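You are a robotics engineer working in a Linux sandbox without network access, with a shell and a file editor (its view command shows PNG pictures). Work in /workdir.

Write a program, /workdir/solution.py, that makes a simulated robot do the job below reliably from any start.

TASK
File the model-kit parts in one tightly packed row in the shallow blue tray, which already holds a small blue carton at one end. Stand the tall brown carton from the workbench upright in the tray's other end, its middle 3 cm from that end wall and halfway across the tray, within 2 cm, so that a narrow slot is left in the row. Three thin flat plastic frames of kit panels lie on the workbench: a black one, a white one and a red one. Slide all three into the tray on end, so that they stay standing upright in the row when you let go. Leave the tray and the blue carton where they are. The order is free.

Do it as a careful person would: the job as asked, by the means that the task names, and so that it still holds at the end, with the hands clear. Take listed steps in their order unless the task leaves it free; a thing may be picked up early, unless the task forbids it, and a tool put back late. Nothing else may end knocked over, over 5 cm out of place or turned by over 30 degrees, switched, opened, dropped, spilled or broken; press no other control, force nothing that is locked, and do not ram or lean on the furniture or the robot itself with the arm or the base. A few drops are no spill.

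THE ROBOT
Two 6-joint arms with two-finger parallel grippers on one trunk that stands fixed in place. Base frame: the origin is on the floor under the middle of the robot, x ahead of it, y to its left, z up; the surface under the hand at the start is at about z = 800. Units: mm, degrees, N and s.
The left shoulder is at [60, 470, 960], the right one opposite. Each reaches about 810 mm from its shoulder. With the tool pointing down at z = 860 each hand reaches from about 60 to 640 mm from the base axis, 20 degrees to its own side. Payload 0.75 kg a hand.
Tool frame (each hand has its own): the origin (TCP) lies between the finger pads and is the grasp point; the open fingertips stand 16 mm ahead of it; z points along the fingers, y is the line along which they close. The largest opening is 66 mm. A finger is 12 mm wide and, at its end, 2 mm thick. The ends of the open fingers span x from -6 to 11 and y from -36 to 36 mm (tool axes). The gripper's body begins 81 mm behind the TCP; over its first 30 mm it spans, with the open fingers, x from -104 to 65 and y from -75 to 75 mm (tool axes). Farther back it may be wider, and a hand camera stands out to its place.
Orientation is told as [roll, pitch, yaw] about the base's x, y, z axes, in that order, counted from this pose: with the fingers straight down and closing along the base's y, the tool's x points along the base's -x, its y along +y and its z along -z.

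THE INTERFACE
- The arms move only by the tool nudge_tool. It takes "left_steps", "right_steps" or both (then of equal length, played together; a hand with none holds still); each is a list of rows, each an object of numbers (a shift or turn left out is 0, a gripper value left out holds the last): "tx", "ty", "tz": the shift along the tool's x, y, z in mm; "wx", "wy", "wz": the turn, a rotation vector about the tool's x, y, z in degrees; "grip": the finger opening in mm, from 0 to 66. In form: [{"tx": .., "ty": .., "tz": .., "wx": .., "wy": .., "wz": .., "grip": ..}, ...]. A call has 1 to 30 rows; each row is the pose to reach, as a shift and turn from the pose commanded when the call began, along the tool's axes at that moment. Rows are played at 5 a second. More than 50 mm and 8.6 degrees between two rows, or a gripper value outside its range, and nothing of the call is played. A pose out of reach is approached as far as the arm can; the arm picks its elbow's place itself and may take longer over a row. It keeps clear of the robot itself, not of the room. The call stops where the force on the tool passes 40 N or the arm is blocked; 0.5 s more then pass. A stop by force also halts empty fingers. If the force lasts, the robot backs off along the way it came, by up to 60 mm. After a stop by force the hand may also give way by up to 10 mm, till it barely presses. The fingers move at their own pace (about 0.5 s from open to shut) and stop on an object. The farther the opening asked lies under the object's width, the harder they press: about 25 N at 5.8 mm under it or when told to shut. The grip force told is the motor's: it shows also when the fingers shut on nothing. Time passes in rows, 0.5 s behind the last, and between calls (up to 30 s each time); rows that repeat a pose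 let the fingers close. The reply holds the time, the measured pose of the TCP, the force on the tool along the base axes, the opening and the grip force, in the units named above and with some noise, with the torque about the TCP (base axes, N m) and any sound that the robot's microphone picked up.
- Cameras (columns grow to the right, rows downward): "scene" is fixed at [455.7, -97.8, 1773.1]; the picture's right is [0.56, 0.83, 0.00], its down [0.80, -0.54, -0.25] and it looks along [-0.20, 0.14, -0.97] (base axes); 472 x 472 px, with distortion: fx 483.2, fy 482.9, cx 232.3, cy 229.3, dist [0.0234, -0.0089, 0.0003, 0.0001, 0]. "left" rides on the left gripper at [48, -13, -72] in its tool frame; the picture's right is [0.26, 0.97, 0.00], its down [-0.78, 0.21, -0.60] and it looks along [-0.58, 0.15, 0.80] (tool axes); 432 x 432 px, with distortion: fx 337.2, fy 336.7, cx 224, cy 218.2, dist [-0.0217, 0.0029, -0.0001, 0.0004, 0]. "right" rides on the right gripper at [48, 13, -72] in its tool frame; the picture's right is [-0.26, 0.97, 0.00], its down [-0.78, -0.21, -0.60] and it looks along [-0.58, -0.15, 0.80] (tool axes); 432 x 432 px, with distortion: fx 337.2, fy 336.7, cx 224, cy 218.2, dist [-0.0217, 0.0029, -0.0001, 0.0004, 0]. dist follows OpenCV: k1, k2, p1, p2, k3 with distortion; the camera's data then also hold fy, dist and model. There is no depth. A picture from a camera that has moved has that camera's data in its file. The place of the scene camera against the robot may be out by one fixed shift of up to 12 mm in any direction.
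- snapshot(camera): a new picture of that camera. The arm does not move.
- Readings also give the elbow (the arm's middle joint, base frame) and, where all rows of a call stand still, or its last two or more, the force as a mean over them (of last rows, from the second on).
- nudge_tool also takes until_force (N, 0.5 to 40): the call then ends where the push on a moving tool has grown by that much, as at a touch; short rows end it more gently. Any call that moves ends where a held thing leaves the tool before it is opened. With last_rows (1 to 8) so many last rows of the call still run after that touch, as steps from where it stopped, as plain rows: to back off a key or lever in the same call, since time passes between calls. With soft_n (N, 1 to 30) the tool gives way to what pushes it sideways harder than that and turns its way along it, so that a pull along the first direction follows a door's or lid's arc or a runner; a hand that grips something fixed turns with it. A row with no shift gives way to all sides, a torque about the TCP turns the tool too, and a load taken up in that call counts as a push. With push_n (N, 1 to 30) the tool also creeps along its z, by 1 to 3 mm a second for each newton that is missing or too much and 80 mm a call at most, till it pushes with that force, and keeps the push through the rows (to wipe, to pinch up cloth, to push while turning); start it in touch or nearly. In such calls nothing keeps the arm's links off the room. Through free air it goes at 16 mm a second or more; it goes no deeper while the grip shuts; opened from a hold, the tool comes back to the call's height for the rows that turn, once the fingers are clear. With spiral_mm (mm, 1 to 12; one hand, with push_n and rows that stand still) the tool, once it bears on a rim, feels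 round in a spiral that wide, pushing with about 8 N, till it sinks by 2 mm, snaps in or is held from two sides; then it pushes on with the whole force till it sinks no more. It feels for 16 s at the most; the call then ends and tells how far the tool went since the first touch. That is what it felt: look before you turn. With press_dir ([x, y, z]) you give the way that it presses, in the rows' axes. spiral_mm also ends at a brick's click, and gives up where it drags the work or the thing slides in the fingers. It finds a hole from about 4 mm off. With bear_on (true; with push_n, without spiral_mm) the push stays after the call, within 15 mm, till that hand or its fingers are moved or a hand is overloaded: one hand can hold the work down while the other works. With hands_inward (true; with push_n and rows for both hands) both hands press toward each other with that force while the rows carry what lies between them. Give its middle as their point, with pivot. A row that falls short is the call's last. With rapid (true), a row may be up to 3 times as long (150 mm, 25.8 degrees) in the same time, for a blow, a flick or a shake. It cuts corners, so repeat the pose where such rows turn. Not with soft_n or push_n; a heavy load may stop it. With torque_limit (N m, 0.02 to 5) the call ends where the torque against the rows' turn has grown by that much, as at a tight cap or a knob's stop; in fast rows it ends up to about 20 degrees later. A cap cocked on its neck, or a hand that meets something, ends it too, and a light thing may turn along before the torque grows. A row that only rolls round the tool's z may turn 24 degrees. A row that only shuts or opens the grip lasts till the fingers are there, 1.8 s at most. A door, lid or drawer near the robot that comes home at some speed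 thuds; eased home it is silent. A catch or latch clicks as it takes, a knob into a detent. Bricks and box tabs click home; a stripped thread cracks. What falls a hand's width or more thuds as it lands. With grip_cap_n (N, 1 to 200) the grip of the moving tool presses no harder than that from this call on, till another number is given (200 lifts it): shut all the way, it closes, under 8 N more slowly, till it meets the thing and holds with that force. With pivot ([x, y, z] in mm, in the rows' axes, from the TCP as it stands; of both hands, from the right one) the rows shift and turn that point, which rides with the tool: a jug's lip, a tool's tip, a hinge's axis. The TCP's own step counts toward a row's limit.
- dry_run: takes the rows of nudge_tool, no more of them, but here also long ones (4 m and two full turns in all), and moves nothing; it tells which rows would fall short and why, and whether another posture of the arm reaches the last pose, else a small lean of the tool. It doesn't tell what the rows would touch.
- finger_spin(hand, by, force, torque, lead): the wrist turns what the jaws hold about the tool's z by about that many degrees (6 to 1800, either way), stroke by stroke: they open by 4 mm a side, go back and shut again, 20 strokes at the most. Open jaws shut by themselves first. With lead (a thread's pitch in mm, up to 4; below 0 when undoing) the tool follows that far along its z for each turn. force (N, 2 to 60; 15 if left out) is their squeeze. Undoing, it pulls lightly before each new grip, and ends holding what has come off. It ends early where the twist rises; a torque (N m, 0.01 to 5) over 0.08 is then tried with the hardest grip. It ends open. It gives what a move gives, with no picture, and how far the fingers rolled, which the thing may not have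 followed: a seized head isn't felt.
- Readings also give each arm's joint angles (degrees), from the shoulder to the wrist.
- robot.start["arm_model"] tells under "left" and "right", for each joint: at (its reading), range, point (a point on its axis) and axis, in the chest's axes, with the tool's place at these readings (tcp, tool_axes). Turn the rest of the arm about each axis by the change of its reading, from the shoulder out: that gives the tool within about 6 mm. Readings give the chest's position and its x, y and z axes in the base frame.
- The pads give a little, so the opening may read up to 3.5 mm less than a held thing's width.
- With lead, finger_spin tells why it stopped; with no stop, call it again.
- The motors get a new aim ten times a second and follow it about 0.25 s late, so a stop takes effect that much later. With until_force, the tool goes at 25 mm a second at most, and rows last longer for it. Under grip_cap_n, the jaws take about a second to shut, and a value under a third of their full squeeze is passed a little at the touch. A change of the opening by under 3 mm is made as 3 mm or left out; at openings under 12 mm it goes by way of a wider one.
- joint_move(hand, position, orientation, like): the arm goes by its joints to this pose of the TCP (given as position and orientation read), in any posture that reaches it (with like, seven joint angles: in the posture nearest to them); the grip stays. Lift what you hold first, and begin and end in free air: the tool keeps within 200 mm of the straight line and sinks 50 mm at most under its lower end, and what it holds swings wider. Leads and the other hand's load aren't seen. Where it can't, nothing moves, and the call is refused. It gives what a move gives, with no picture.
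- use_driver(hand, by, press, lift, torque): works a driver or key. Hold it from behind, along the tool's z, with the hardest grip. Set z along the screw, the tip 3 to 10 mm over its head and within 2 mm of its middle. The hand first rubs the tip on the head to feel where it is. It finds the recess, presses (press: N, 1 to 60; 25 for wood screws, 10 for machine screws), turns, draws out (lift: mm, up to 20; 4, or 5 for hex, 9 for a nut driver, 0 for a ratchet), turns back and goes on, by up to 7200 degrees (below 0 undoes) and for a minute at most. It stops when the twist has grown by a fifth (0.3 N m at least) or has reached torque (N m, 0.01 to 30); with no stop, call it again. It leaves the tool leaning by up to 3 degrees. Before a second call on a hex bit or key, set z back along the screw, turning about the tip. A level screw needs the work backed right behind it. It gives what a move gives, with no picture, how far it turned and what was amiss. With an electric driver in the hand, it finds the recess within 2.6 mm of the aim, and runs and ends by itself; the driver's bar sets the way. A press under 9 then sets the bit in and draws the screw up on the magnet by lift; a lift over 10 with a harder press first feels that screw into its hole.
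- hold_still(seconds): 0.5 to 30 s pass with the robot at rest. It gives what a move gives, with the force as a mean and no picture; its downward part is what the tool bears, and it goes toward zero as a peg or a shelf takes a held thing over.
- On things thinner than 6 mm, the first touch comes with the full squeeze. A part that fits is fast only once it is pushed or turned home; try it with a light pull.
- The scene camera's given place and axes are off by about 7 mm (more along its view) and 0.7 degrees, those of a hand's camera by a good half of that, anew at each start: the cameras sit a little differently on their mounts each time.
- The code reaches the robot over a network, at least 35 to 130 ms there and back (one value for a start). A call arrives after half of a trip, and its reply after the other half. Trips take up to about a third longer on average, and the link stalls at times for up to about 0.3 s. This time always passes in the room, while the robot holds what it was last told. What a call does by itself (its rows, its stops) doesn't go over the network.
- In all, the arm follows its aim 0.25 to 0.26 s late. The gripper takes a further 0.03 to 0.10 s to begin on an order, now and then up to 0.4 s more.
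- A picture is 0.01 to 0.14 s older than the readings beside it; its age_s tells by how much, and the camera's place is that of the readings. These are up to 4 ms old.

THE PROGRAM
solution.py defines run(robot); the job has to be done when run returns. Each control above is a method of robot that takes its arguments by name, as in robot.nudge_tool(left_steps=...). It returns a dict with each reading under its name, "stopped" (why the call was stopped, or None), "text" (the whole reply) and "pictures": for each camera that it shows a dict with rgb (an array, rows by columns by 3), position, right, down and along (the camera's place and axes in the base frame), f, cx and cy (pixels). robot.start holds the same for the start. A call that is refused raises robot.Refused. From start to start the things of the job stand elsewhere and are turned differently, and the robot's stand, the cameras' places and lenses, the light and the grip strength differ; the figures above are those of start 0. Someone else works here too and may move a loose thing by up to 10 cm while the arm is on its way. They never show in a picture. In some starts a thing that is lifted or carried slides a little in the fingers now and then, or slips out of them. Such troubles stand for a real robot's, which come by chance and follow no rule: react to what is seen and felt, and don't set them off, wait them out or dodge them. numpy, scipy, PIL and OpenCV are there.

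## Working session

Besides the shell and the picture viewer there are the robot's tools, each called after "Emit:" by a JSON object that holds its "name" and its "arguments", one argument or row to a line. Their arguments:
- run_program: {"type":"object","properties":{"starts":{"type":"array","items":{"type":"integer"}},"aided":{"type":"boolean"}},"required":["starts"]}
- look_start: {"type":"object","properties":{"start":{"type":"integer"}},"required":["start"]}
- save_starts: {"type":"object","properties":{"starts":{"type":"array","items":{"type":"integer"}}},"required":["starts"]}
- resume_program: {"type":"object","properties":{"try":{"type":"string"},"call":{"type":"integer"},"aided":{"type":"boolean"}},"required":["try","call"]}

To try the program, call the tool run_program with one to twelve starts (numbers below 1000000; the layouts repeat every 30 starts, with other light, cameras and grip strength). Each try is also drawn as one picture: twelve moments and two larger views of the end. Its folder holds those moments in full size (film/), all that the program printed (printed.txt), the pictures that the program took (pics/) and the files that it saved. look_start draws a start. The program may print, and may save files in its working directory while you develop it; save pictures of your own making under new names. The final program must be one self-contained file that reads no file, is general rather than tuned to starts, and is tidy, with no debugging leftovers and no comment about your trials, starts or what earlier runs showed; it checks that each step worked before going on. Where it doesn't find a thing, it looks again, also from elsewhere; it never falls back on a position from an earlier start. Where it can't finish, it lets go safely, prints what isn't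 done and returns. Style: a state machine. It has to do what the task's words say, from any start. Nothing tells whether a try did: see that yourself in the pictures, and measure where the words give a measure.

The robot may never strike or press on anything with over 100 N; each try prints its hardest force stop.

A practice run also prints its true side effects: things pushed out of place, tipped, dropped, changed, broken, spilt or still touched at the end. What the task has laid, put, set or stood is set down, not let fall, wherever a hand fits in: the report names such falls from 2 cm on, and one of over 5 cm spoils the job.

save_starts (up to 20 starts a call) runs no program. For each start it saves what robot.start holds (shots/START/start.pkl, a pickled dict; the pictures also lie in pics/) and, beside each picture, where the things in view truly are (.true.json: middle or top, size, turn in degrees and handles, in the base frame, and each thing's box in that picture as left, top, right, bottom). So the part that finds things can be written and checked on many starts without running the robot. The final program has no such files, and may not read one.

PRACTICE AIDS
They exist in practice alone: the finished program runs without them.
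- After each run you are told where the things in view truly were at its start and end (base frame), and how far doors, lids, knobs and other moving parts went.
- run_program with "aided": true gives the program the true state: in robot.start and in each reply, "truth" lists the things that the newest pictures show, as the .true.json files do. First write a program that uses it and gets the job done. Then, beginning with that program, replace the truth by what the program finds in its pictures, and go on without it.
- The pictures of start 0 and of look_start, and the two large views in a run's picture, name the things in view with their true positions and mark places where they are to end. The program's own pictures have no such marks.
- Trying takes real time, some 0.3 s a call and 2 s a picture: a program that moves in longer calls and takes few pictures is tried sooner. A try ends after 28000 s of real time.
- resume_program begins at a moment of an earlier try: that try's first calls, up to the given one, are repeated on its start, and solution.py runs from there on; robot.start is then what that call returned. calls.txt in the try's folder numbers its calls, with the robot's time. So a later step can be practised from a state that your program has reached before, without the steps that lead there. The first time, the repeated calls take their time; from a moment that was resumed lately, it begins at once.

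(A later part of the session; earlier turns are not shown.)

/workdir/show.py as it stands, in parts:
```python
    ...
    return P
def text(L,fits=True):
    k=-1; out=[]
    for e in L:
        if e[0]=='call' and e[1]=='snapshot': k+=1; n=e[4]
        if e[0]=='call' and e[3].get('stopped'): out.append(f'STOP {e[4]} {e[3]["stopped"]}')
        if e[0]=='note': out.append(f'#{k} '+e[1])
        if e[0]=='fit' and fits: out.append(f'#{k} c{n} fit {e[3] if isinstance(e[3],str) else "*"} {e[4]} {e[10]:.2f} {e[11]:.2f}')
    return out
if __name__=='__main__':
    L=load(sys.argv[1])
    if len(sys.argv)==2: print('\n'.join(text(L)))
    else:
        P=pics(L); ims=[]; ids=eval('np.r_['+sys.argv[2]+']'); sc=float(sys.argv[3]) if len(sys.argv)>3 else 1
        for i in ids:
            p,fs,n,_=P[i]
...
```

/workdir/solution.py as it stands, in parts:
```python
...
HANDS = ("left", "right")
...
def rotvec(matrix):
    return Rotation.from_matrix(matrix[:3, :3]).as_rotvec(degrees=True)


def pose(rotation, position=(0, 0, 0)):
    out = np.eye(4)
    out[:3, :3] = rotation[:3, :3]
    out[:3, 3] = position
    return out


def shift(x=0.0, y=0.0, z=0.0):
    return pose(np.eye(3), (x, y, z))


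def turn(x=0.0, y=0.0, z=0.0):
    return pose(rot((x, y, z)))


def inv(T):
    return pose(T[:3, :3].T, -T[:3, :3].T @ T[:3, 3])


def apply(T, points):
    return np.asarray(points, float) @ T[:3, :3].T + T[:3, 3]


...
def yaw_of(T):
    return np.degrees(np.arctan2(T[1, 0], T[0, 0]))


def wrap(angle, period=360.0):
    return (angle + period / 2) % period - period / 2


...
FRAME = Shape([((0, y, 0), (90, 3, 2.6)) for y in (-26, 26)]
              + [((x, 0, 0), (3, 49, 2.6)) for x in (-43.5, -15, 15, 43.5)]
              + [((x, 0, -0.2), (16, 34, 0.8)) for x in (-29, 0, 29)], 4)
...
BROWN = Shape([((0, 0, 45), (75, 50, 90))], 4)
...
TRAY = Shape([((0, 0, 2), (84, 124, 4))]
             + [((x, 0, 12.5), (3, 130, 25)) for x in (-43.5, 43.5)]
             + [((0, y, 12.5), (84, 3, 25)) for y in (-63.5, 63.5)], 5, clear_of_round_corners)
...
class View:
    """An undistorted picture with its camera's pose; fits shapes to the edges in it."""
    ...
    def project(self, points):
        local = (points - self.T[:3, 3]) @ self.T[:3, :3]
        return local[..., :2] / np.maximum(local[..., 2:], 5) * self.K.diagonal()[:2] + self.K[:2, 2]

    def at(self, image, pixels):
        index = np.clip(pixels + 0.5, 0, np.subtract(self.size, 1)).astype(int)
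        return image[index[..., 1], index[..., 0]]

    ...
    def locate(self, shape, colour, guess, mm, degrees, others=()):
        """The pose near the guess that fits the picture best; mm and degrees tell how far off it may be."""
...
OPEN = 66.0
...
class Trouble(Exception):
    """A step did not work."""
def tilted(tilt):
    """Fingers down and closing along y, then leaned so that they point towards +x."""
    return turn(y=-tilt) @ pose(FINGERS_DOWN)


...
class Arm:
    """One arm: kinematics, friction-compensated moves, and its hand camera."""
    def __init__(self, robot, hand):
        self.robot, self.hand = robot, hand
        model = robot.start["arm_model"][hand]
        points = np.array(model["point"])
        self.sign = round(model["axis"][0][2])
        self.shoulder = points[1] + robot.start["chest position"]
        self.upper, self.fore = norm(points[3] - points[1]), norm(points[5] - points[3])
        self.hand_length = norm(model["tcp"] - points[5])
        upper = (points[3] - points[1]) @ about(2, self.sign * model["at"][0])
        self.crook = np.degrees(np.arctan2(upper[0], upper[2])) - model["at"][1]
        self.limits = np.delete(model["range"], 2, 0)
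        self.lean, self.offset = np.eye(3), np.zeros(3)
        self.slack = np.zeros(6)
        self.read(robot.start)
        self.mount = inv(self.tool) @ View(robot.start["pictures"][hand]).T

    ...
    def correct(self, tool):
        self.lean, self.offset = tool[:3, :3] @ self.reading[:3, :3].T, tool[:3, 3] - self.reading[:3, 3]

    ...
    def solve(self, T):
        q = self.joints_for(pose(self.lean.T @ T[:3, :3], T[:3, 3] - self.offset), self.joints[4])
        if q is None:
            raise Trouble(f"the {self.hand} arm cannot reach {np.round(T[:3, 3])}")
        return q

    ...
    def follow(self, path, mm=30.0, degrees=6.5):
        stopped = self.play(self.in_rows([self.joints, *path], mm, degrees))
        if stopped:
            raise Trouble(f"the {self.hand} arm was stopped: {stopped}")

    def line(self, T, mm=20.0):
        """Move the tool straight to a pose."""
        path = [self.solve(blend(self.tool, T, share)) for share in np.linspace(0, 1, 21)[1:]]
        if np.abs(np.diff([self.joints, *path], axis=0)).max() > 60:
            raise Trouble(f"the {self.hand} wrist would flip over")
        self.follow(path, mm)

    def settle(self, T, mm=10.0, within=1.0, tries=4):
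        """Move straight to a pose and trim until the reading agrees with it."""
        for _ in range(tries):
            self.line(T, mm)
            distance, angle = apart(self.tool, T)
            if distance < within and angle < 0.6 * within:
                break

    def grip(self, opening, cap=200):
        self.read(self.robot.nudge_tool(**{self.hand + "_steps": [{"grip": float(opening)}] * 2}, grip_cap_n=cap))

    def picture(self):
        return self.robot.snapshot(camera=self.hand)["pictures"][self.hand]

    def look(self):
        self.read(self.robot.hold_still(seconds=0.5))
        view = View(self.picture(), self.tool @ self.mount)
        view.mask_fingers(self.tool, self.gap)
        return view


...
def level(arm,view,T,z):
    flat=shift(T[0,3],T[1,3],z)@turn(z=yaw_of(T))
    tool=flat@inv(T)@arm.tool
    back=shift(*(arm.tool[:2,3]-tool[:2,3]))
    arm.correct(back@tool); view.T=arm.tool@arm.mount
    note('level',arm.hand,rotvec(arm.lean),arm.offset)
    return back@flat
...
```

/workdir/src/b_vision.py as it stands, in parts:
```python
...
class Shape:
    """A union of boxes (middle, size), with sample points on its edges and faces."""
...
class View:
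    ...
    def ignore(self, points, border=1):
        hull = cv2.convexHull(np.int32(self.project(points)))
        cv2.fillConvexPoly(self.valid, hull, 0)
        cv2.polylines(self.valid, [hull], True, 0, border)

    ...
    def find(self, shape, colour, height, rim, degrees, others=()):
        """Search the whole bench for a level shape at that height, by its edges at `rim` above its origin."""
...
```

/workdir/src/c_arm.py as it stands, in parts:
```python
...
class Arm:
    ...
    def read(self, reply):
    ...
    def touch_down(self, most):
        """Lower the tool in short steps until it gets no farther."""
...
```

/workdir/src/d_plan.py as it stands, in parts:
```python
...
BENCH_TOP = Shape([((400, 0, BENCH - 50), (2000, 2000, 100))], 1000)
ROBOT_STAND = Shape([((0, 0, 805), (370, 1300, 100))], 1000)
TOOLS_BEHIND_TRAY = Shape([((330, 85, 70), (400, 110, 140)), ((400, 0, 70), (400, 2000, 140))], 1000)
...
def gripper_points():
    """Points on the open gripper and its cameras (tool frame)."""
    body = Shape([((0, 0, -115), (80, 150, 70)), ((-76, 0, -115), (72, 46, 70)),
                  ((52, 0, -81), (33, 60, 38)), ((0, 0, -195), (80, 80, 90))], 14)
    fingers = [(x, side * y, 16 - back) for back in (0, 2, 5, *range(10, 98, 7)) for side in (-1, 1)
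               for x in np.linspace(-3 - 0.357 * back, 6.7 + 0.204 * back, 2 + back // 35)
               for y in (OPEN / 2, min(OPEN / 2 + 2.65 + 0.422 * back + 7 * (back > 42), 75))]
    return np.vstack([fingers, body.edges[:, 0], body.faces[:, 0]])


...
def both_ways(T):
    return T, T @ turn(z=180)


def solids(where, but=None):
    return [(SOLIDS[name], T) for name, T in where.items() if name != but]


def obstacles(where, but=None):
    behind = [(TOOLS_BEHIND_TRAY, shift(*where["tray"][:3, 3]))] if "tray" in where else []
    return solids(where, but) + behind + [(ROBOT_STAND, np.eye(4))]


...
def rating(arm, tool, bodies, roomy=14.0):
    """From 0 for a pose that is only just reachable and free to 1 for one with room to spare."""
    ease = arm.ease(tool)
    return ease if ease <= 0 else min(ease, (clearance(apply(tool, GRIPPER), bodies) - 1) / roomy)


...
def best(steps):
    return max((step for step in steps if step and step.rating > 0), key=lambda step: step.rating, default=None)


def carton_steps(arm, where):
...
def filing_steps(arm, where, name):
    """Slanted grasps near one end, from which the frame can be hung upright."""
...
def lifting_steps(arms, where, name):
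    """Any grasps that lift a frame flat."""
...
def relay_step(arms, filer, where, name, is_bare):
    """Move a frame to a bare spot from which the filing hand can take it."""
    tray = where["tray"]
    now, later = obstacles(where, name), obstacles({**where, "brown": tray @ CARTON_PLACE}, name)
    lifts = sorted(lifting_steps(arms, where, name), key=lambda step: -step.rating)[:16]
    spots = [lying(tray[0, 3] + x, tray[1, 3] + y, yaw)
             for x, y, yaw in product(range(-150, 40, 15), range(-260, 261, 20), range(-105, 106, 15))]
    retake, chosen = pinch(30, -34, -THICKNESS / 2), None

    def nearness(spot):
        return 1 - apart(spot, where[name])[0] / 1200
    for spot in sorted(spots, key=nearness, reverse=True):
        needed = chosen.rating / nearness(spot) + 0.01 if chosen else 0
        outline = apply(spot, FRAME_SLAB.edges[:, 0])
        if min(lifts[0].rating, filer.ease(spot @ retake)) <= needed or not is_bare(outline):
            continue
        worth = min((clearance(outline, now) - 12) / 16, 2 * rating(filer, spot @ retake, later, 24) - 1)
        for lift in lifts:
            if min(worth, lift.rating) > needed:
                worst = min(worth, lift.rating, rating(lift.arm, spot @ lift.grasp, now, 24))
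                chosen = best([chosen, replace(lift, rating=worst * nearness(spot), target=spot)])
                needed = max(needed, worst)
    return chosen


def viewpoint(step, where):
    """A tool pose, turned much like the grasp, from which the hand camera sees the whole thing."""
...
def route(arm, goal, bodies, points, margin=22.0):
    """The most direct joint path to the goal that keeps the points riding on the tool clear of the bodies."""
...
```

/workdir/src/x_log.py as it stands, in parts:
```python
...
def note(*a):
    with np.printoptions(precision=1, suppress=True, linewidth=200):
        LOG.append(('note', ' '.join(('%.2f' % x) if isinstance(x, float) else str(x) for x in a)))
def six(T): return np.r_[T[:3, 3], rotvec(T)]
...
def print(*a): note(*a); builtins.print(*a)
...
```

View /workdir/m1.png

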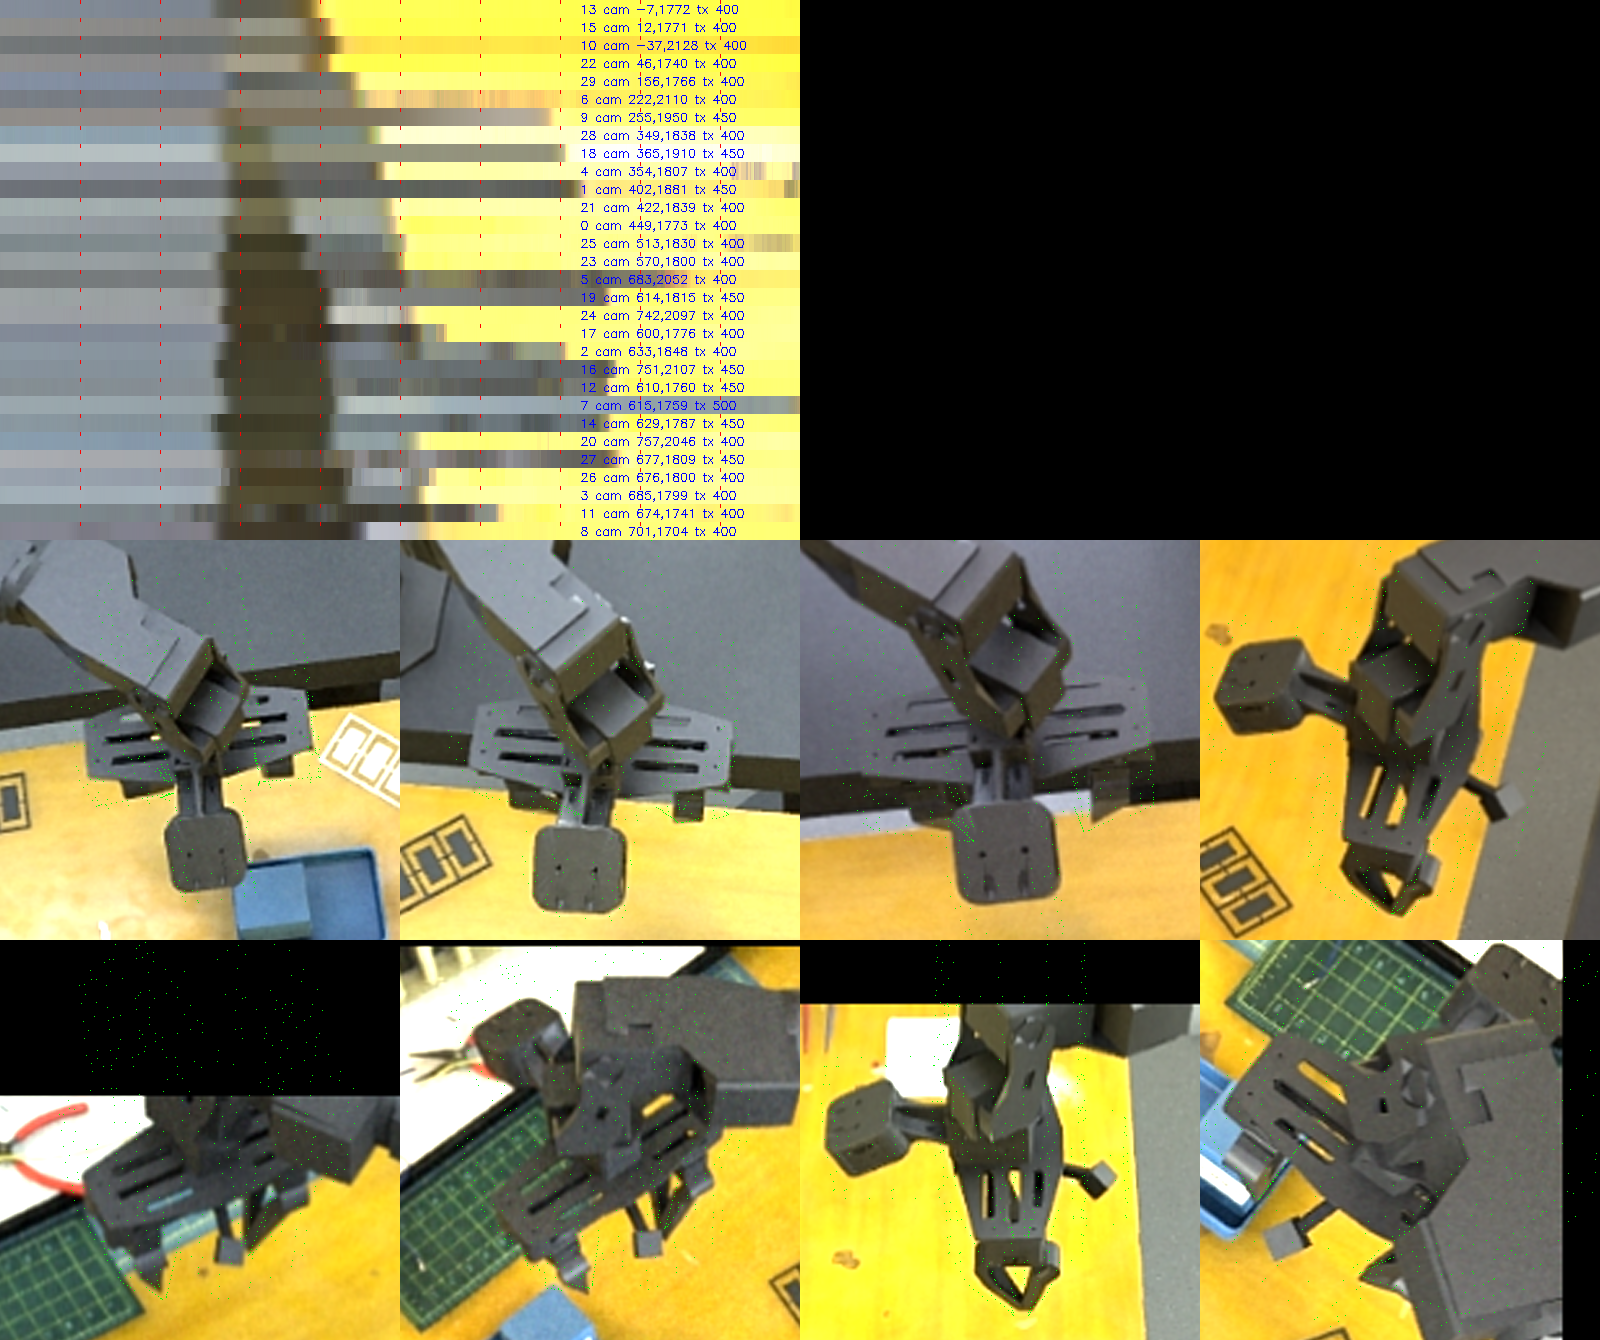

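```bash
cd /workdir && python3 - <<'E'
s=open('src/d_plan.py').read()
s=s.replace("Shape([((0, 0, 805), (370, 1300, 100))], 1000)","Shape([((0, 0, 785), (364, 1300, 100))], 1000)")
s=s.replace('''Shape([((0, 0, -115), (80, 150, 70)), ((-76, 0, -115), (72, 46, 70)),
                  ((52, 0, -81), (33, 60, 38)), ((0, 0, -195), (80, 80, 90))], 14)''','''Shape([((0, 0, -95), (44, 150, 28)), ((-72, 0, -115), (80, 46, 68)),
                  ((54, 0, -80), (26, 50, 28)), ((0, 0, -160), (70, 80, 158))], 14)''')
s=s.replace("2 * rating(filer, spot @ retake, later, 24) - 1)","1.6 * rating(filer, spot @ retake, later, 24) - 0.6)")
s=s.replace("range(-150, 40, 15), range(-260, 261, 20), range(-105, 106, 15)","range(-145, 40, 15), range(-260, 261, 20), range(-120, 121, 15)")
open('src/d_plan.py','w').write(s)
E
sed -i 's/tx-190/tx-180/' t_plan.py; time OMP_NUM_THREADS=1 python3 t_plan.py | sed 's/ 0.97 t30;/;/g; s/ brown 1.00 t25;//'
```

```text
0: b; RELAY w l 0.95 t0 ->[-85. 180.] 60; w; RELAY r l 0.86 t0 ->[-85. 180.] 60; r; 5s
1: b; RELAY w l 0.99 t0 ->[-100.  160.] 60; w; RELAY r l 0.82 t0 ->[-100.  160.] 60; r; 3s
2: b 0.59 t20; RELAY w l 0.91 t0 ->[-85. 180.] 60; w; RELAY r l 0.86 t0 ->[-70. 220.] 60; r; 4s
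3: b 0.93 t30; RELAY w l 0.96 t0 ->[-115.  220.] 90; w; RELAY r l 0.92 t0 ->[-70. 220.] 60; r; 5s
4: [pre black 0.38] RELAY b l 0.52 t15 ->[-100.  -80.] -60; b; RELAY w l 0.94 t0 ->[-85. 180.] 60; w; RELAY r l 0.84 t0 ->[-85. 180.] 60; r; 5s
5: b 0.77 t25; RELAY w l 0.91 t15 ->[-40. 180.] 30; w; RELAY r l 0.98 t0 ->[-115.  220.] 90; r; 4s
6: b 0.61 t30; RELAY w l 0.96 t0 ->[-100.  200.] 90; w; RELAY r l 0.91 t0 ->[-115.  220.] 90; r; 6s
7: brown 0.86 t50; r; b; RELAY w l 0.83 t30 ->[-130.   60.] -15; w; 1s
8: b 0.48 t20; RELAY w l 0.83 t0 ->[-85. 160.] 45; w; RELAY r l 0.94 t0 ->[-70. 220.] 60; r; 5s
9: brown 0.58 t65; b; RELAY w l 0.92 t15 ->[-100.  140.] 0; w; RELAY r l 0.96 t0 ->[-85. 260.] 60; r; 4s
10: b; RELAY w l 0.95 t0 ->[-85. 180.] 60; w; RELAY r l 0.87 t0 ->[-100.  220.] 75; r; 5s
11: brown 0.84 t55; w 0.90 t25; b 0.56 t20; RELAY r l 0.95 t0 ->[-85. 260.] 60; r; 1s
12: brown 0.93 t40; b 0.90 t25; w 0.72 t20; RELAY r l 0.85 t0 ->[-115.  220.] 60; r; 1s
13: brown 0.85 t55; w 0.90 t25; RELAY r l 0.98 t0 ->[-115.  260.] 90; r; RELAY b r 0.90 t-15 ->[-115. -260.] 105; b; 3s
14: b; RELAY w l 0.92 t0 ->[-100.  160.] 60; w; RELAY r l 0.86 t0 ->[-100.  160.] 60; r; 3s
15: w 0.83 t25; b 0.58 t20; RELAY r l 0.90 t0 ->[-85. 180.] 60; r; 1s
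16: brown 0.93 t40; b 0.86 t25; RELAY w l 0.96 t0 ->[-145.  220.] 90; w; RELAY r l 0.87 t0 ->[-115.  220.] 60; r; 3s
17: brown 0.85 t55; b; RELAY r l 0.89 t0 ->[-70. 260.] 75; r; RELAY w l 0.89 t15 ->[-55. 160.] 0; w; 3s
18: brown 0.57 t65; w 0.90 t25; b 0.62 t20; RELAY r l 0.99 t0 ->[-100.  220.] 30; r; 1s
19: b 0.74 t20; RELAY w l 1.00 t0 ->[-145.  160.] 90; w; RELAY r l 0.83 t0 ->[-100.  160.] 60; r; 3s
20: b; w 0.78 t25; RELAY r l 0.92 t0 ->[-70. 220.] 60; r; 1s
21: RELAY b r 0.98 t0 ->[-130. -260.] 120; b; RELAY w l 0.94 t0 ->[-85. 180.] 60; w; RELAY r l 0.91 t0 ->[-85. 180.] 60; r; 10s
22: RELAY b r 1.00 t0 ->[ -85. -180.] -60; b; RELAY r l 0.97 t0 ->[-115.  220.] 90; r; RELAY w l 0.91 t0 ->[-85. 180.] 60; w; 8s
23: brown 0.85 t55; b 0.84 t30; w 0.41 t20; RELAY r l 0.93 t0 ->[-115.  260.] 90; r; 1s
24: [pre white 0.22] b 0.83 t25; RELAY r l 0.60 t0 ->[-115.  180.] 75; r; RELAY w l 0.21 t30 ->[-55. 120.] 15; w 0.70 t35; 5s
25: b; RELAY w l 0.91 t0 ->[-85. 180.] 60; w; RELAY r l 0.88 t0 ->[-85. 180.] 60; r; 3s
26: w 0.66 t25; RELAY b r 0.99 t0 ->[-130. -240.] 120; b; RELAY r l 0.92 t0 ->[-85. 220.] 60; r; 3s
27: b; RELAY w l 0.92 t0 ->[-100.  160.] 60; w; RELAY r l 0.84 t0 ->[-100.  160.] 60; r; 3s
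28: RELAY b r 0.97 t0 ->[-100. -260.] 105; b; RELAY w l 0.96 t0 ->[-100.  220.] 75; w; RELAY r l 0.78 t-15 ->[-115.  220.] 90; r; 7s
29: RELAY b r 0.99 t0 ->[-130.  -60.] 105; b; RELAY w l 0.93 t0 ->[-85. 180.] 60; w; RELAY r l 0.89 t0 ->[-115.  220.] 90; r; 6s
real	1m5.910s
user	1m55.517s
sys	0m0.564s
```

```bash
cd /workdir && cat > src/e_job.py <<'E'
# ---------------------------------------------------------------- the job

MOST_TROUBLES = 4
GRIP_WIDTH = {"brown": 50.0, **dict.fromkeys(FRAMES, 55.0)}
GRIP_FORCE = {"brown": 15, **dict.fromkeys(FRAMES, 10)}
BLUE_TOP = [(x, y - 30, 74) for x in (-12, 0, 12) for y in (-15, 0, 15)]


def levelled(view, T, height):
    """The pose slid along the line of sight to its known height, and set level."""
    eye = view.T[:3, 3]
    return shift(*eye + (T[:3, 3] - eye) * (height - eye[2]) / (T[2, 3] - eye[2])) @ turn(z=yaw_of(T))


def lean_of(T):
    return np.degrees(np.arccos(np.clip(T[2, 2], -1, 1)))


class Job:
    """The state machine: each state is a method that returns the next state, or raises Trouble."""

    def __init__(self, robot):
        self.robot = robot
        self.arms = [Arm(robot, hand) for hand in HANDS]
        self.filer = self.helper = None
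        self.where = {}         # poses of the things seen, in the base frame
        self.row = {}           # poses of the things that stand in the tray, in the tray's frame
        self.scene, self.scene_error = None, np.zeros(3)
        self.step, self.hold = None, None
        self.troubles = 0

    def run(self):
        states = {State.SURVEY: self.survey, State.INSPECT: self.inspect,
                  State.PLAN: self.plan, State.GRASP: self.grasp, State.LAY_DOWN: self.lay_down,
                  State.STAND_CARTON: self.stand_carton, State.FILE_FRAME: self.file_frame,
                  State.RECOVER: self.recover}
        state = State.SURVEY
        while state is not State.FINISH:
            try:
                note('STATE', state.name)
                state = states[state]()
            except (Trouble, self.robot.Refused) as trouble:
                print(f"{state.name}: {trouble}")
                self.troubles += 1
                state = State.RECOVER if self.troubles < MOST_TROUBLES else State.FINISH
        self.finish()

    # ---- states

    def survey(self):
        """Park the arms and find the things in the scene camera's picture."""
        for arm in self.arms:
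            self.park(arm)
        view = self.scene = View(self.robot.snapshot(camera="scene")["pictures"]["scene"])
        view.T = shift(*-self.scene_error) @ view.T
        before, self.where = self.where, {}
        if "tray" in before:
            fit = view.locate(TRAY, "blue", before["tray"], 2, 0.7, solids(before, "tray"))
            self.set_tray(levelled(view, fit.T, BENCH) if fit.good else before["tray"])
        self.find_missing(view, 0.7)
        return State.PLAN if self.filer else State.INSPECT

    def inspect(self):
        """Look at the tray from close by, with the hand on the blue carton's side."""
        tray = self.where["tray"]
        self.filer, self.helper = sorted(self.arms, key=lambda arm: arm.shoulder @ tray[:3, 1])
        self.watch_tray()
        error = self.filer.offset * (1, 1, 0)
        self.scene_error += error
        self.filer.offset -= error
        self.scene.T = shift(*-error) @ self.scene.T
        self.where = {name: shift(*-error) @ T for name, T in self.where.items()}
        return State.PLAN

    def plan(self):
        """Choose the next pick and place."""
        loose = [name for name in FRAMES if name in self.where and name not in self.row]
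        if "brown" not in self.row:
            step = best(self.clearing_step(name) for name in loose) or best(carton_steps(self.helper, self.where))
        else:
            step = best(step for name in loose for step in filing_steps(self.filer, self.where, name))
            if not step or step.rating < 0.45:
                step = best([step, *(self.relay(name) for name in loose)])
        self.step = step
        if step: note('step', step.name, step.arm.hand, step.then.name, step.rating, six(step.source), None if step.target is None else six(step.target))
        return State.GRASP if step else State.FINISH

    def grasp(self):
        """Close in on the thing under the hand camera's guidance, grip it and lift it."""
        step, arm, name = self.step, self.step.arm, self.step.name
        if step.then is State.STAND_CARTON:
            self.watch_tray()
        else:
            self.park(self.helper if arm is self.filer else self.filer)
        self.travel(arm, viewpoint(step, self.where))
        self.sight(arm, arm.look(), name, 12, 4)
        self.travel(arm, step.source @ shift(z=45 if name == "brown" else 28) @ step.grasp)
        hover = step.source @ shift(z=26 if name == "brown" else 9)
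        for _ in range(5):
            self.sight(arm, arm.look(), name, 4, 2)
            miss = inv(hover) @ arm.tool @ inv(step.grasp)
            note('miss', six(miss))
            if np.all(np.abs(miss[:3, 3]) < (2.5, 1.5, 4)) and np.all(np.abs(rotvec(miss)) < (0.8, 2, 1.5)):
                break
            arm.settle(hover, inv(step.grasp), (1.5, 1.0, 3.0))
        if name == "brown":
            arm.line(step.source @ step.grasp)
        else:
            self.touch_bench()
        arm.grip(0, GRIP_FORCE[name])
        self.hold = inv(arm.tool) @ step.source
        self.check_grip()
        arm.line(shift(z=35 if name == "brown" else 25) @ arm.tool)
        del self.where[name]
        self.check_hold()
        return step.then

    def lay_down(self):
        """Carry the thing to its spot on the bench and set it down."""
        arm, target = self.step.arm, self.step.target
        self.travel(arm, shift(z=28) @ target @ inv(self.hold))
        self.check_hold()
        arm.line(shift(z=8) @ target @ inv(self.hold))
        arm.touch_down(35)
        note('down', six(inv(target) @ arm.tool @ self.hold))
        self.let_go(OPEN)
        arm.line(shift(z=40) @ arm.tool)
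        return State.SURVEY

    def stand_carton(self):
        """Lower the carton into the tray's free end, against the end wall, while the other hand watches."""
        arm, target = self.step.arm, self.step.target
        along = self.where["tray"][:3, 1]
        self.travel(arm, shift(*25 * along) @ shift(z=42) @ target @ inv(self.hold))
        for y, z in ((-4, 32), (-4, 28), (-3, 9), (1.5, 5)):
            self.watch_carton()
            arm.settle(shift(*y * along) @ shift(z=z) @ target, self.hold, (1.5, 1.0 + max(y, 0), 3))
        self.watch_carton()
        arm.touch_down(20)
        self.watch_carton()
        self.let_go(60)
        arm.line(shift(z=45) @ arm.tool)
        arm.grip(OPEN)
        self.park(arm)
        self.watch_carton(False)
        return State.SURVEY

    def file_frame(self):
        """Hang the frame over the blue carton, sweep it up to the row and slide it down."""
        arm, name, tray = self.step.arm, self.step.name, self.where["tray"]
        back = self.row["brown"][1, 3] - 25 - THICKNESS * (len(self.row) - 0.5) - 0.7
        square = turn(z=wrap(yaw_of(self.row["brown"]), 180))
        self.travel(arm, tray @ shift(0, -14, 118) @ inv(self.hold @ FOOT))
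        self.watch_foot(10, 4)
        for y, z in ((-10, 100), (-8, 84), (back, 84), (back, 62), (back, 35), (back, 8)):
            goal = tray @ shift(0, y, z) @ square
            if z > 80:
                arm.settle(goal, self.hold @ FOOT, (1.5, 0.8, 3))
            else:
                arm.line(goal @ inv(self.hold @ FOOT), 5)
            self.watch_foot(3, 1.5)
        arm.touch_down(15)
        foot = self.watch_foot(3, 1.5)
        self.let_go(OPEN)
        arm.line(shift(*-18 * tray[:3, 1]) @ shift(z=12) @ arm.tool)
        arm.line(shift(*-10 * tray[:3, 1]) @ shift(z=25) @ arm.tool)
        view = arm.look()
        self.where[name] = tray @ foot @ inv(FOOT)
        self.sight(arm, view, "tray", 3, 1.5)
        fit = view.locate(FRAME, name, self.where[name], 3, 3, solids(self.where, name)[:2])
        note('filed', six(inv(tray) @ fit.T @ FOOT))
        self.row[name] = inv(tray) @ self.where[name]
        return State.SURVEY

    def recover(self):
        """Get the working hand clear."""
        if self.step:
            arm = self.step.arm
            if self.hold is not None and abs(arm.gap - GRIP_WIDTH[self.step.name]) < 4:
                return State.FINISH
            self.let_go(OPEN)
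            arm.line(shift(z=40) @ arm.tool)
        return State.SURVEY

    def finish(self):
        undone = [name for name in ("brown", *FRAMES) if name not in self.row]
        print("Not in the row: " + ", ".join(undone) if undone else "The row is complete.")

    # ---- looking

    def set_tray(self, tray):
        self.where.update(tray=tray, **{name: tray @ T for name, T in self.row.items()})

    def find_missing(self, view, degrees):
        for name, height, rim in [*((name, BENCH + THICKNESS / 2, 1) for name in FRAMES),
                                  ("tray", BENCH, 25), ("brown", BENCH, 90)]:
            if name in self.where:
                continue
            fit = view.find(SHAPES[name], "blue" if name == "tray" else name, height, rim, degrees, solids(self.where))
            if fit and name == "tray":
                lit = view.channels[..., 0] * view.colours["blue"]
                end = max(both_ways(fit.T), key=lambda T: view.at(lit, view.project(apply(T, BLUE_TOP))).mean())
                fit = view.locate(TRAY, "blue", end, 2, degrees)
            if fit:
                view.ignore(apply(fit.T, SHAPES[name].edges[:, 0]))
                self.where[name] = levelled(view, fit.T, height)
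                note('found', name, six(self.where[name]), fit.edges, fit.colour)

    def sight(self, arm, view, name, mm, degrees):
        """Find a resting thing in the hand camera's view, and correct the arm's pose by it."""
        others = solids(self.where, name)
        if self.hold is not None:
            others.append((SOLIDS[self.step.name], self.step.arm.tool @ self.hold))
        fit = view.locate(SHAPES[name], "blue" if name == "tray" else name, self.where[name], mm, degrees, others)
        if not fit.good:
            raise Trouble(f"the {arm.hand} camera does not see the {name} one where it was")
        arm.correct(self.where[name] @ inv(fit.T) @ arm.tool)
        view.T = arm.tool @ arm.mount
        note('sight', arm.hand, name, rotvec(arm.lean), arm.offset)

    def watch_tray(self):
        arm, tray = self.filer, self.where["tray"]
        attitude = pose(tray @ turn(z=-90) @ tilted(-70))
        self.travel(arm, pose(attitude, apply(tray, (0, 15, 45)) - apply(attitude @ arm.mount, (0, -50, 240))))
        self.sight(arm, arm.look(), "tray", 14, 4)

    def watch_carton(self, held=True):
        """Measure the carton against the tray with the watching hand's camera."""
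        arm = self.step.arm
        view = self.filer.look()
        if not held: self.where["brown"] = self.step.target
        self.sight(self.filer, view, "tray", 1.5, 0.5)
        fit = view.locate(BROWN, "brown", arm.tool @ self.hold if held else self.step.target, 7, 3, solids(self.where, "brown"))
        if not fit.good:
            raise Trouble("the brown carton is not to be seen over the tray")
        note('carton', six(inv(self.step.target) @ fit.T), arm.force)
        if held:
            arm.correct(fit.T @ inv(self.hold))
        else:
            self.row["brown"] = inv(self.where["tray"]) @ fit.T

    def watch_foot(self, mm, degrees):
        """The pose of the held frame's foot in the tray's frame."""
        arm = self.step.arm
        self.sight(arm, self.check_hold(), "tray", mm, degrees)
        foot = inv(self.where["tray"]) @ arm.tool @ self.hold @ FOOT
        note('foot', six(foot), arm.force)
        return foot

    def check_grip(self):
        if abs(self.step.arm.gap + 1 - GRIP_WIDTH[self.step.name]) > 3:
            raise Trouble(f"the {self.step.name} one is not between the fingers")

    def check_hold(self):
        """Make sure the thing is still held, and see how a frame now sits in the fingers."""
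        arm, name = self.step.arm, self.step.name
        self.check_grip()
        if name == "brown":
            return None
        view = arm.look()
        fit = view.locate(FRAME, name, arm.tool @ self.hold, 2, 2, [(TRAY, self.where["tray"])])
        self.hold = inv(arm.tool) @ fit.T
        note('hold', six(self.step.grasp @ self.hold), arm.gap)
        return view

    # ---- planning

    def is_bare(self, points):
        wood = self.scene.at(self.scene.colours["wood"], self.scene.project(points))
        return np.mean(wood > 0.3) > 0.93

    def relay(self, name):
        return relay_step(self.arms, self.filer, self.where, name, self.is_bare)

    def clearing_step(self, name):
        """Moving a frame away first, if the brown carton in the tray would hem it in."""
        later = {**self.where, "brown": self.where["tray"] @ CARTON_PLACE}
        then = best([*lifting_steps(self.arms, later, name), *filing_steps(self.filer, later, name)])
        if then and then.rating > 0.5:
            return None
        now = self.relay(name)
        return now if best([then, now]) is now else None

    # ---- moving

    def go(self, arm, joints):
        if np.abs(joints - arm.joints).max() < 1:
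            return
        points = GRIPPER
        if self.hold is not None and arm is self.step.arm:
            points = np.vstack([points, apply(self.hold, SOLIDS[self.step.name].edges[:, 0])])
        arm.follow(route(arm, joints, [*obstacles(self.where), (BENCH_TOP, np.eye(4))], points))

    def travel(self, arm, T):
        self.go(arm, arm.solve(T))

    def park(self, arm):
        self.go(arm, arm.rest)
        arm.correct(arm.reading)

    def touch_bench(self):
        """Lower the open fingertips onto the bench beside the frame."""
        step, arm = self.step, self.step.arm
        for depth in (2, 3.5, 5):
            arm.line(step.source @ shift(z=-depth) @ step.grasp, 5)
            self.sight(arm, arm.look(), step.name, 2, 1.5)
            miss = inv(step.source) @ arm.tool @ inv(step.grasp)
            note('touch', six(miss), (inv(step.source) @ arm.tool)[2, 3] - step.grasp[2, 3], arm.force)
            if (inv(step.source) @ arm.tool)[2, 3] - step.grasp[2, 3] < 1.2:
                return

    def let_go(self, opening):
        self.step.arm.grip(opening)
        self.hold = None


def run(robot):
    Job(robot).run()
E
cat > mk.sh <<'E'
cd /workdir; cat src/[a-w]_*.py src/x_log.py > solution.py; python3 -m pyflakes solution.py 2>/dev/null | head; python3 -m py_compile solution.py
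E
sh mk.sh
```

```text
(no output)
```

Emit:
{"name": "run_program", "arguments": {
  "starts": [0],
  "aided": true
}}

```text
start 0: the program ran to its end; ended at 250 s after 144 calls; force stops 0; side effects: none; picture: runs/006_start0/film.png
truly, at the start (base frame, mm): box of model ballast middle [413.0, 262.0, 845.0], turned 0.0 degrees; sprue of kit panels middle [405.0, -192.0, 801.0], turned 55.0 degrees; helping-hands stand middle [650.0, 86.0, 851.0], turned -91.0 degrees; sprue of kit panels middle [274.0, 143.0, 801.0], turned -66.0 degrees; sprue of kit panels middle [328.0, 344.0, 801.0], turned -77.0 degrees; box of model diodes middle [400.0, -30.0, 839.0], turned -90.0 degrees; parts tray middle [400.0, 0.0, 812.0], turned -90.0 degrees; notched model roof middle [570.0, 350.0, 810.0], turned -84.0 degrees; small craft mat middle [554.0, -72.0, 803.0], turned -90.0 degrees; magnifier middle [569.0, 85.0, 856.0], turned to -0.2 degrees (shut -5.0, open 95.0); spare clamp pin middle [629.0, 169.0, 851.0], turned to -0.0 degrees (shut -50.0, open 50.0); spare-clamp wing nut middle [639.0, 169.0, 863.0], turned to -0.0 degrees (shut -180.0, open 90.0); clip wing nut middle [647.0, 37.0, 895.0], turned to 0.0 degrees (shut -180.0, open 90.0); stand cross bar middle [650.0, 97.0, 876.0], turned to -0.0 degrees (shut -60.0, open 60.0); model entrance steps middle [530.0, 510.0, 806.0], turned -86.0 degrees; clip arm middle [664.0, 26.0, 921.0], turned to -0.0 degrees (shut -60.0, open 60.0)
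truly, at the end (base frame, mm): box of model ballast middle [402.0, 33.0, 849.0], turned -1.0 degrees; sprue of kit panels middle [405.0, -192.0, 801.0], turned 55.0 degrees; helping-hands stand middle [650.0, 86.0, 851.0], turned -91.0 degrees; sprue of kit panels middle [274.0, 143.0, 801.0], turned -66.0 degrees; sprue of kit panels middle [328.0, 344.0, 801.0], turned -77.0 degrees; small craft mat middle [554.0, -72.0, 803.0], turned -90.0 degrees; box of model diodes middle [401.0, -32.0, 839.0], turned -90.0 degrees; pliers handle middle [644.0, -164.0, 828.0], turned to 34.0 degrees (shut 0.0, open 50.0); parts tray middle [401.0, -2.0, 812.0], turned -90.0 degrees; yellow strip lead middle [665.0, -101.0, 881.0]; blue strip lead middle [654.0, -38.0, 846.0]; glass work board middle [758.0, -217.0, 813.0], turned -91.0 degrees; magnifier middle [569.0, 85.0, 856.0], turned to -0.2 degrees (shut -5.0, open 95.0); clip arm middle [664.0, 26.0, 921.0], turned to -0.0 degrees (shut -60.0, open 60.0); large craft mat middle [776.0, -105.0, 801.0], turned -90.0 degrees; wired light strip middle [676.0, 18.0, 947.0], turned -97.0 degrees
truly, parts that move: magnifier turns from -5 (shut) to 95 (open) degrees: -0.2 at the start, -0.2 to -0.2 on the way, -0.2 at the end; spare clamp pin turns from -50 (shut) to 50 (open) degrees: -0 at the start, -0 to -0 on the way, -0 at the end; spare-clamp wing nut turns from -180 (shut) to 90 (open) degrees: -0 at the start, -0 to -0 on the way, -0 at the end; clip wing nut turns from -180 (shut) to 90 (open) degrees: 0 at the start, 0 to 0 on the way, 0 at the end; stand cross bar turns from -60 (shut) to 60 (open) degrees: -0 at the start, -0 to -0 on the way, -0 at the end; clip arm turns from -60 (shut) to 60 (open) degrees: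 -0 at the start, -0 to -0 on the way, -0 at the end; crocodile clip turns from 0 (shut) to 26 (open) degrees: -0.1 at the start, -0.1 to -0.1 on the way, -0.1 at the end; pliers handle turns from 0 (shut) to 50 (open) degrees: 34 at the start, 34 to 34 on the way, 34 at the end
GRASP: the left camera does not see the brown one where it was
GRASP: the black one is not between the fingers
GRASP: the black one is not between the fingers
GRASP: the black one is not between the fingers
Not in the row: white, red, black
```

```bash
cd /workdir && python3 - <<'E'
s=open('show.py').read()
a=s.index('def text'); b=s.index("if __name__")
s=s[:a]+'''def text(L,fits=True):
    k=-1; out=[]; cur=''; n=0; scene=False
    for e in L:
        if e[0]=='call' and e[1]=='snapshot':
            out.append(cur); k+=1; n=e[4]; cur=f'#{k} c{n}'; scene=e[2]['camera']=='scene'
        if e[0]=='call' and e[3].get('stopped'): cur+=f' STOP {e[4]} {e[3]["stopped"]}'
        if e[0]=='note': cur+=' | '+e[1]
        if e[0]=='fit' and fits and not scene: cur+=f' <{e[4]} {e[10]:.2f} {e[11]:.2f}>'
    import re
    return [re.sub(r'\\s+',' ',o).replace('[ ','[').replace('STATE ','') for o in out+[cur]]
'''+s[b:]
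s=s.replace("if len(sys.argv)==2: print('\\n'.join(text(L)))","if len(sys.argv)==2: print('\\n'.join(text(L)))\n    elif sys.argv[2][0]=='t': print('\\n'.join(eval('text(L)[1:]['+sys.argv[2][1:]+']')))")
s=s.replace("for i in ids:","for i in ids[ids<len(P)]:")
open('show.py','w').write(s)
E
python3 show.py 006; python3 show.py 006 0:28 0.62
```

```text
 | SURVEY
#0 c3 | found white [279.8 128.4 801.3 0. 0. 24.3] 1.00 0.8598401 | found red [334.1 329.3 801.3 0. 0. 13.3] 1.00 0.9574857 | found black [412.3 -208.3 801.3 0. 0. 145.2] 0.99 0.91231674 | found tray [407.2 -14.4 800. 0. 0. 0. ] 0.66 0.8969004 | found brown [419. 248. 800. 0. 0. -0.1] 1.00 0.84120214 | INSPECT
#1 c6 <blue 0.91 0.84> | sight right tray [0.9 4.7 -1.7] [11.1 -15.4 3.6] | PLAN | step brown left STAND_CARTON 1.00 [408. 263.3 800. 0. 0. -0.1] [396.1 38. 804. 0. 0. 0. ] | GRASP
#2 c9 <blue 0.90 0.80> | sight right tray [1. 5.6 -1.6] [2.4 1. 1.5]
#3 c12 <brown 0.95 1.00> | sight left brown [-2.1 0.6 0.2] [-11.2 -0.7 1.8]
#4 c15 <brown 0.13 0.31> | GRASP: the left camera does not see the brown one where it was | RECOVER | SURVEY
#5 c20 | found white [268.8 143.8 801.3 0. 0. 24.4] 1.00 0.86674124 | found red [323. 344.8 801.3 0. 0. 13.2] 0.98 0.9048744 | found black [401.2 -192.9 801.3 0. 0. 145.1] 0.99 0.9117395 | found brown [343.6 251.8 800. 0. 0. 175.2] 0.96 0.81086993 | PLAN | step brown left STAND_CARTON 1.00 [343.6 251.8 800. 0. 0. -4.8] [396. 37.9 804. 0. 0. -0.1] | GRASP
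#6 c23 <blue 0.91 0.80> | sight right tray [0.9 5.2 -1.3] [1.7 0.7 2.1]
#7 c26 <brown 0.95 1.00> | sight left brown [-1.9 0.8 0. ] [-12.6 -0. 1.6]
#8 c29 <brown 0.93 1.00> | sight left brown [-1.9 1.7 0.2] [-11.1 3.6 -0.5] | miss [0.1 -0.2 22.3 -0.5 0.4 -0. ]
#9 c33 <brown 0.93 1.00> | sight left brown [-1.4 1.4 0.7] [-11.1 3.9 -0.9] | miss [0.5 0.4 -1. 0.3 -0.4 0.3] | STAND_CARTON
#10 c39 <blue 0.89 0.81> | sight right tray [1. 5.1 -1.3] [1.7 0.5 1.9] <brown 0.85 0.58> | carton [1.3 28.1 58.8 2.3 -0.4 -0. ] [-9.9 17.9 -3.5]
#11 c45 <blue 0.71 0.75> | sight right tray [1.1 5.2 -1. ] [2.3 0.3 2.3] <brown 0.82 0.83> | carton [-4.1 -3.9 3.9 -2.3 0.7 0.7] [1.6 -4.9 4.3]
#12 c49 <blue 0.74 0.78> | sight right tray [1.1 5.2 -1. ] [2.4 0.4 2.2] <brown 0.80 0.78> | carton [-0.8 -5. 27.8 0.3 0.5 -0.5] [-11.2 21. -4.2]
#13 c53 <blue 0.77 0.75> | sight right tray [1.1 5.3 -1. ] [2.5 0.2 2.2] <brown 0.83 0.85> | carton [0.8 -2.9 9.4 -0. 0. 0.5] [8. -15.4 -3.2]
#14 c57 <blue 0.79 0.76> | sight right tray [1.2 5.4 -1.1] [2.6 0.1 2.1] <brown 0.83 0.82> | carton [1.2 0.8 6.8 -0.2 -0.1 0.1] [11.5 -22.5 -1.5]
#15 c62 <blue 0.75 0.77> | sight right tray [1.1 5.3 -1.2] [1.5 2. 2.4] <brown 0.79 0.83> | carton [0.5 2.2 -2.1 -0.1 0.8 0.1] [-9.5 17. 7.3]
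#16 c68 <blue 0.81 0.75> | sight right tray [1.1 5.3 -1.2] [1.6 2.2 2.1] <brown 0.90 0.95> | carton [0.5 2.5 -1.7 0.6 0.8 0.1] [12.2 3.2 5.9] | SURVEY
#17 c70 | found white [268.8 143.8 801.3 0. 0. 24.4] 1.00 0.85381716 | found red [323.1 344.7 801.3 0. 0. 13.3] 1.00 0.9519946 | found black [401.2 -192.9 801.3 0. 0. 145.2] 1.00 0.92758846 | PLAN | step black right FILE_FRAME 0.97 [401.2 -192.9 801.3 0. 0. 145.2] None | GRASP
#18 c74 <black 0.95 0.87> | sight right black [-0.1 1.1 -4.9] [-2.6 -3.9 -0.1]
#19 c77 <black 0.86 0.82> | sight right black [-1.1 2.3 -4.1] [-1.5 -3.6 1.2] | miss [-1.2 -0.7 21.9 1. -0. 1. ]
#20 c80 <black 0.85 0.86> | sight right black [-1.1 2.2 -4.2] [-1.4 -3.7 1. ] | miss [-1.3 0.5 0.9 -0.2 0.2 0.1]
#21 c83 <black 0.76 0.91> | sight right black [-1.4 1.9 -4.4] [-1. -3.9 1.5] | touch [-0.4 -0.7 0.8 -0.2 0.8 -0.3] 1.38 [-1.3 -2.1 8.2]
#22 c86 <black 0.74 0.88> | sight right black [-1.6 1.9 -4.1] [-0.9 -3.7 1.6] | touch [-0.7 -0.7 1.3 -0.1 0.2 0.3] 1.42 [-16.5 -8. 10.6]
#23 c89 <black 0.73 0.88> | sight right black [-1.5 1.9 -4.3] [-1.4 -4.1 1.6] | touch [-1.3 -1.6 1.9 -0.4 -0.6 -0.9] 1.47 [12.1 2.1 22.8] | GRASP: the black one is not between the fingers | RECOVER | SURVEY
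#24 c95 | found white [268.8 143.8 801.3 0. 0. 24.4] 1.00 0.85205525 | found red [323.1 344.7 801.3 0. 0. 13.3] 1.00 0.9521117 | found black [401.2 -192.9 801.3 0. 0. 145.1] 0.99 0.9145159 | PLAN | step black right FILE_FRAME 0.97 [401.2 -192.9 801.3 0. 0. 145.1] None | GRASP
#25 c99 <black 0.94 0.87> | sight right black [-0.1 1.1 -4.9] [-2.7 -3.9 0.2]
#26 c102 <black 0.89 0.84> | sight right black [-1.2 2.3 -4.1] [-1.3 -3.6 1.3] | miss [-3.4 -0.7 18.4 1.4 -0.1 0.9]
#27 c106 <black 0.78 0.91> | sight right black [-1.3 1.9 -4.3] [-1.2 -3.9 1.1] | miss [-0.8 1. -1.4 -0. 0.4 -0.4]
#28 c109 <black 0.74 0.89> | sight right black [-1.4 1.9 -4.4] [-1.2 -4.1 1.5] | touch [-2.1 -2. 1.1 -0.3 0.5 -0.4] 1.46 [-15. -9.1 8.5]
#29 c112 <black 0.72 0.91> | sight right black [-1.5 1.8 -4.3] [-1.1 -4.1 1.6] | touch [-2.2 -2. 1.3 -0.4 0.4 -0.4] 1.60 [2.4 -1.5 15.6]
#30 c115 <black 0.72 0.88> | sight right black [-1.6 1.9 -4.2] [-1.1 -4.1 1.8] | touch [-2.4 -2.2 1.6 -0.5 0.2 -0.6] 1.70 [-5.4 -5.8 23.3] | GRASP: the black one is not between the fingers | RECOVER | SURVEY
#31 c121 | found white [268.8 143.8 801.3 0. 0. 24.4] 1.00 0.8520229 | found red [323.1 344.7 801.3 0. 0. 13.3] 1.00 0.94793934 | found black [401.2 -192.9 801.3 0. 0. 145.1] 0.99 0.91605574 | PLAN | step black right FILE_FRAME 0.97 [401.2 -192.9 801.3 0. 0. 145.1] None | GRASP
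#32 c125 <black 0.95 0.87> | sight right black [-0.1 1.2 -4.9] [-2.7 -4. 0. ]
#33 c128 <black 0.87 0.83> | sight right black [-1.2 2.4 -4.2] [-1.3 -3.8 1.4] | miss [-3.3 0.5 18.3 1.7 0. 0.9]
#34 c134 <black 0.79 0.89> | sight right black [-1.5 2. -4.2] [-1.4 -3.7 1.3] | miss [-0.2 -0.4 -0.9 -0.3 0.7 0.1]
#35 c137 <black 0.71 0.90> | sight right black [-1.6 1.9 -4.1] [-1.1 -3.8 1.6] | touch [-1.9 -1.8 1.3 -0.2 0.3 -0.4] 1.51 [-19.2 -8.7 9.1]
#36 c140 <black 0.72 0.91> | sight right black [-1.5 1.9 -4.2] [-1.3 -3.9 1.7] | touch [-2.1 -2. 1.5 -0.4 0. -0.8] 1.54 [-1.2 -3.1 16.3]
#37 c143 <black 0.72 0.90> | sight right black [-1.6 1.9 -4.3] [-1.3 -3.9 1.8] | touch [-2.1 -1.9 1.5 -0.3 0.1 -0.7] 1.55 [3.8 -2.2 23.9] | GRASP: the black one is not between the fingers | Not in the row: white, red, black
```

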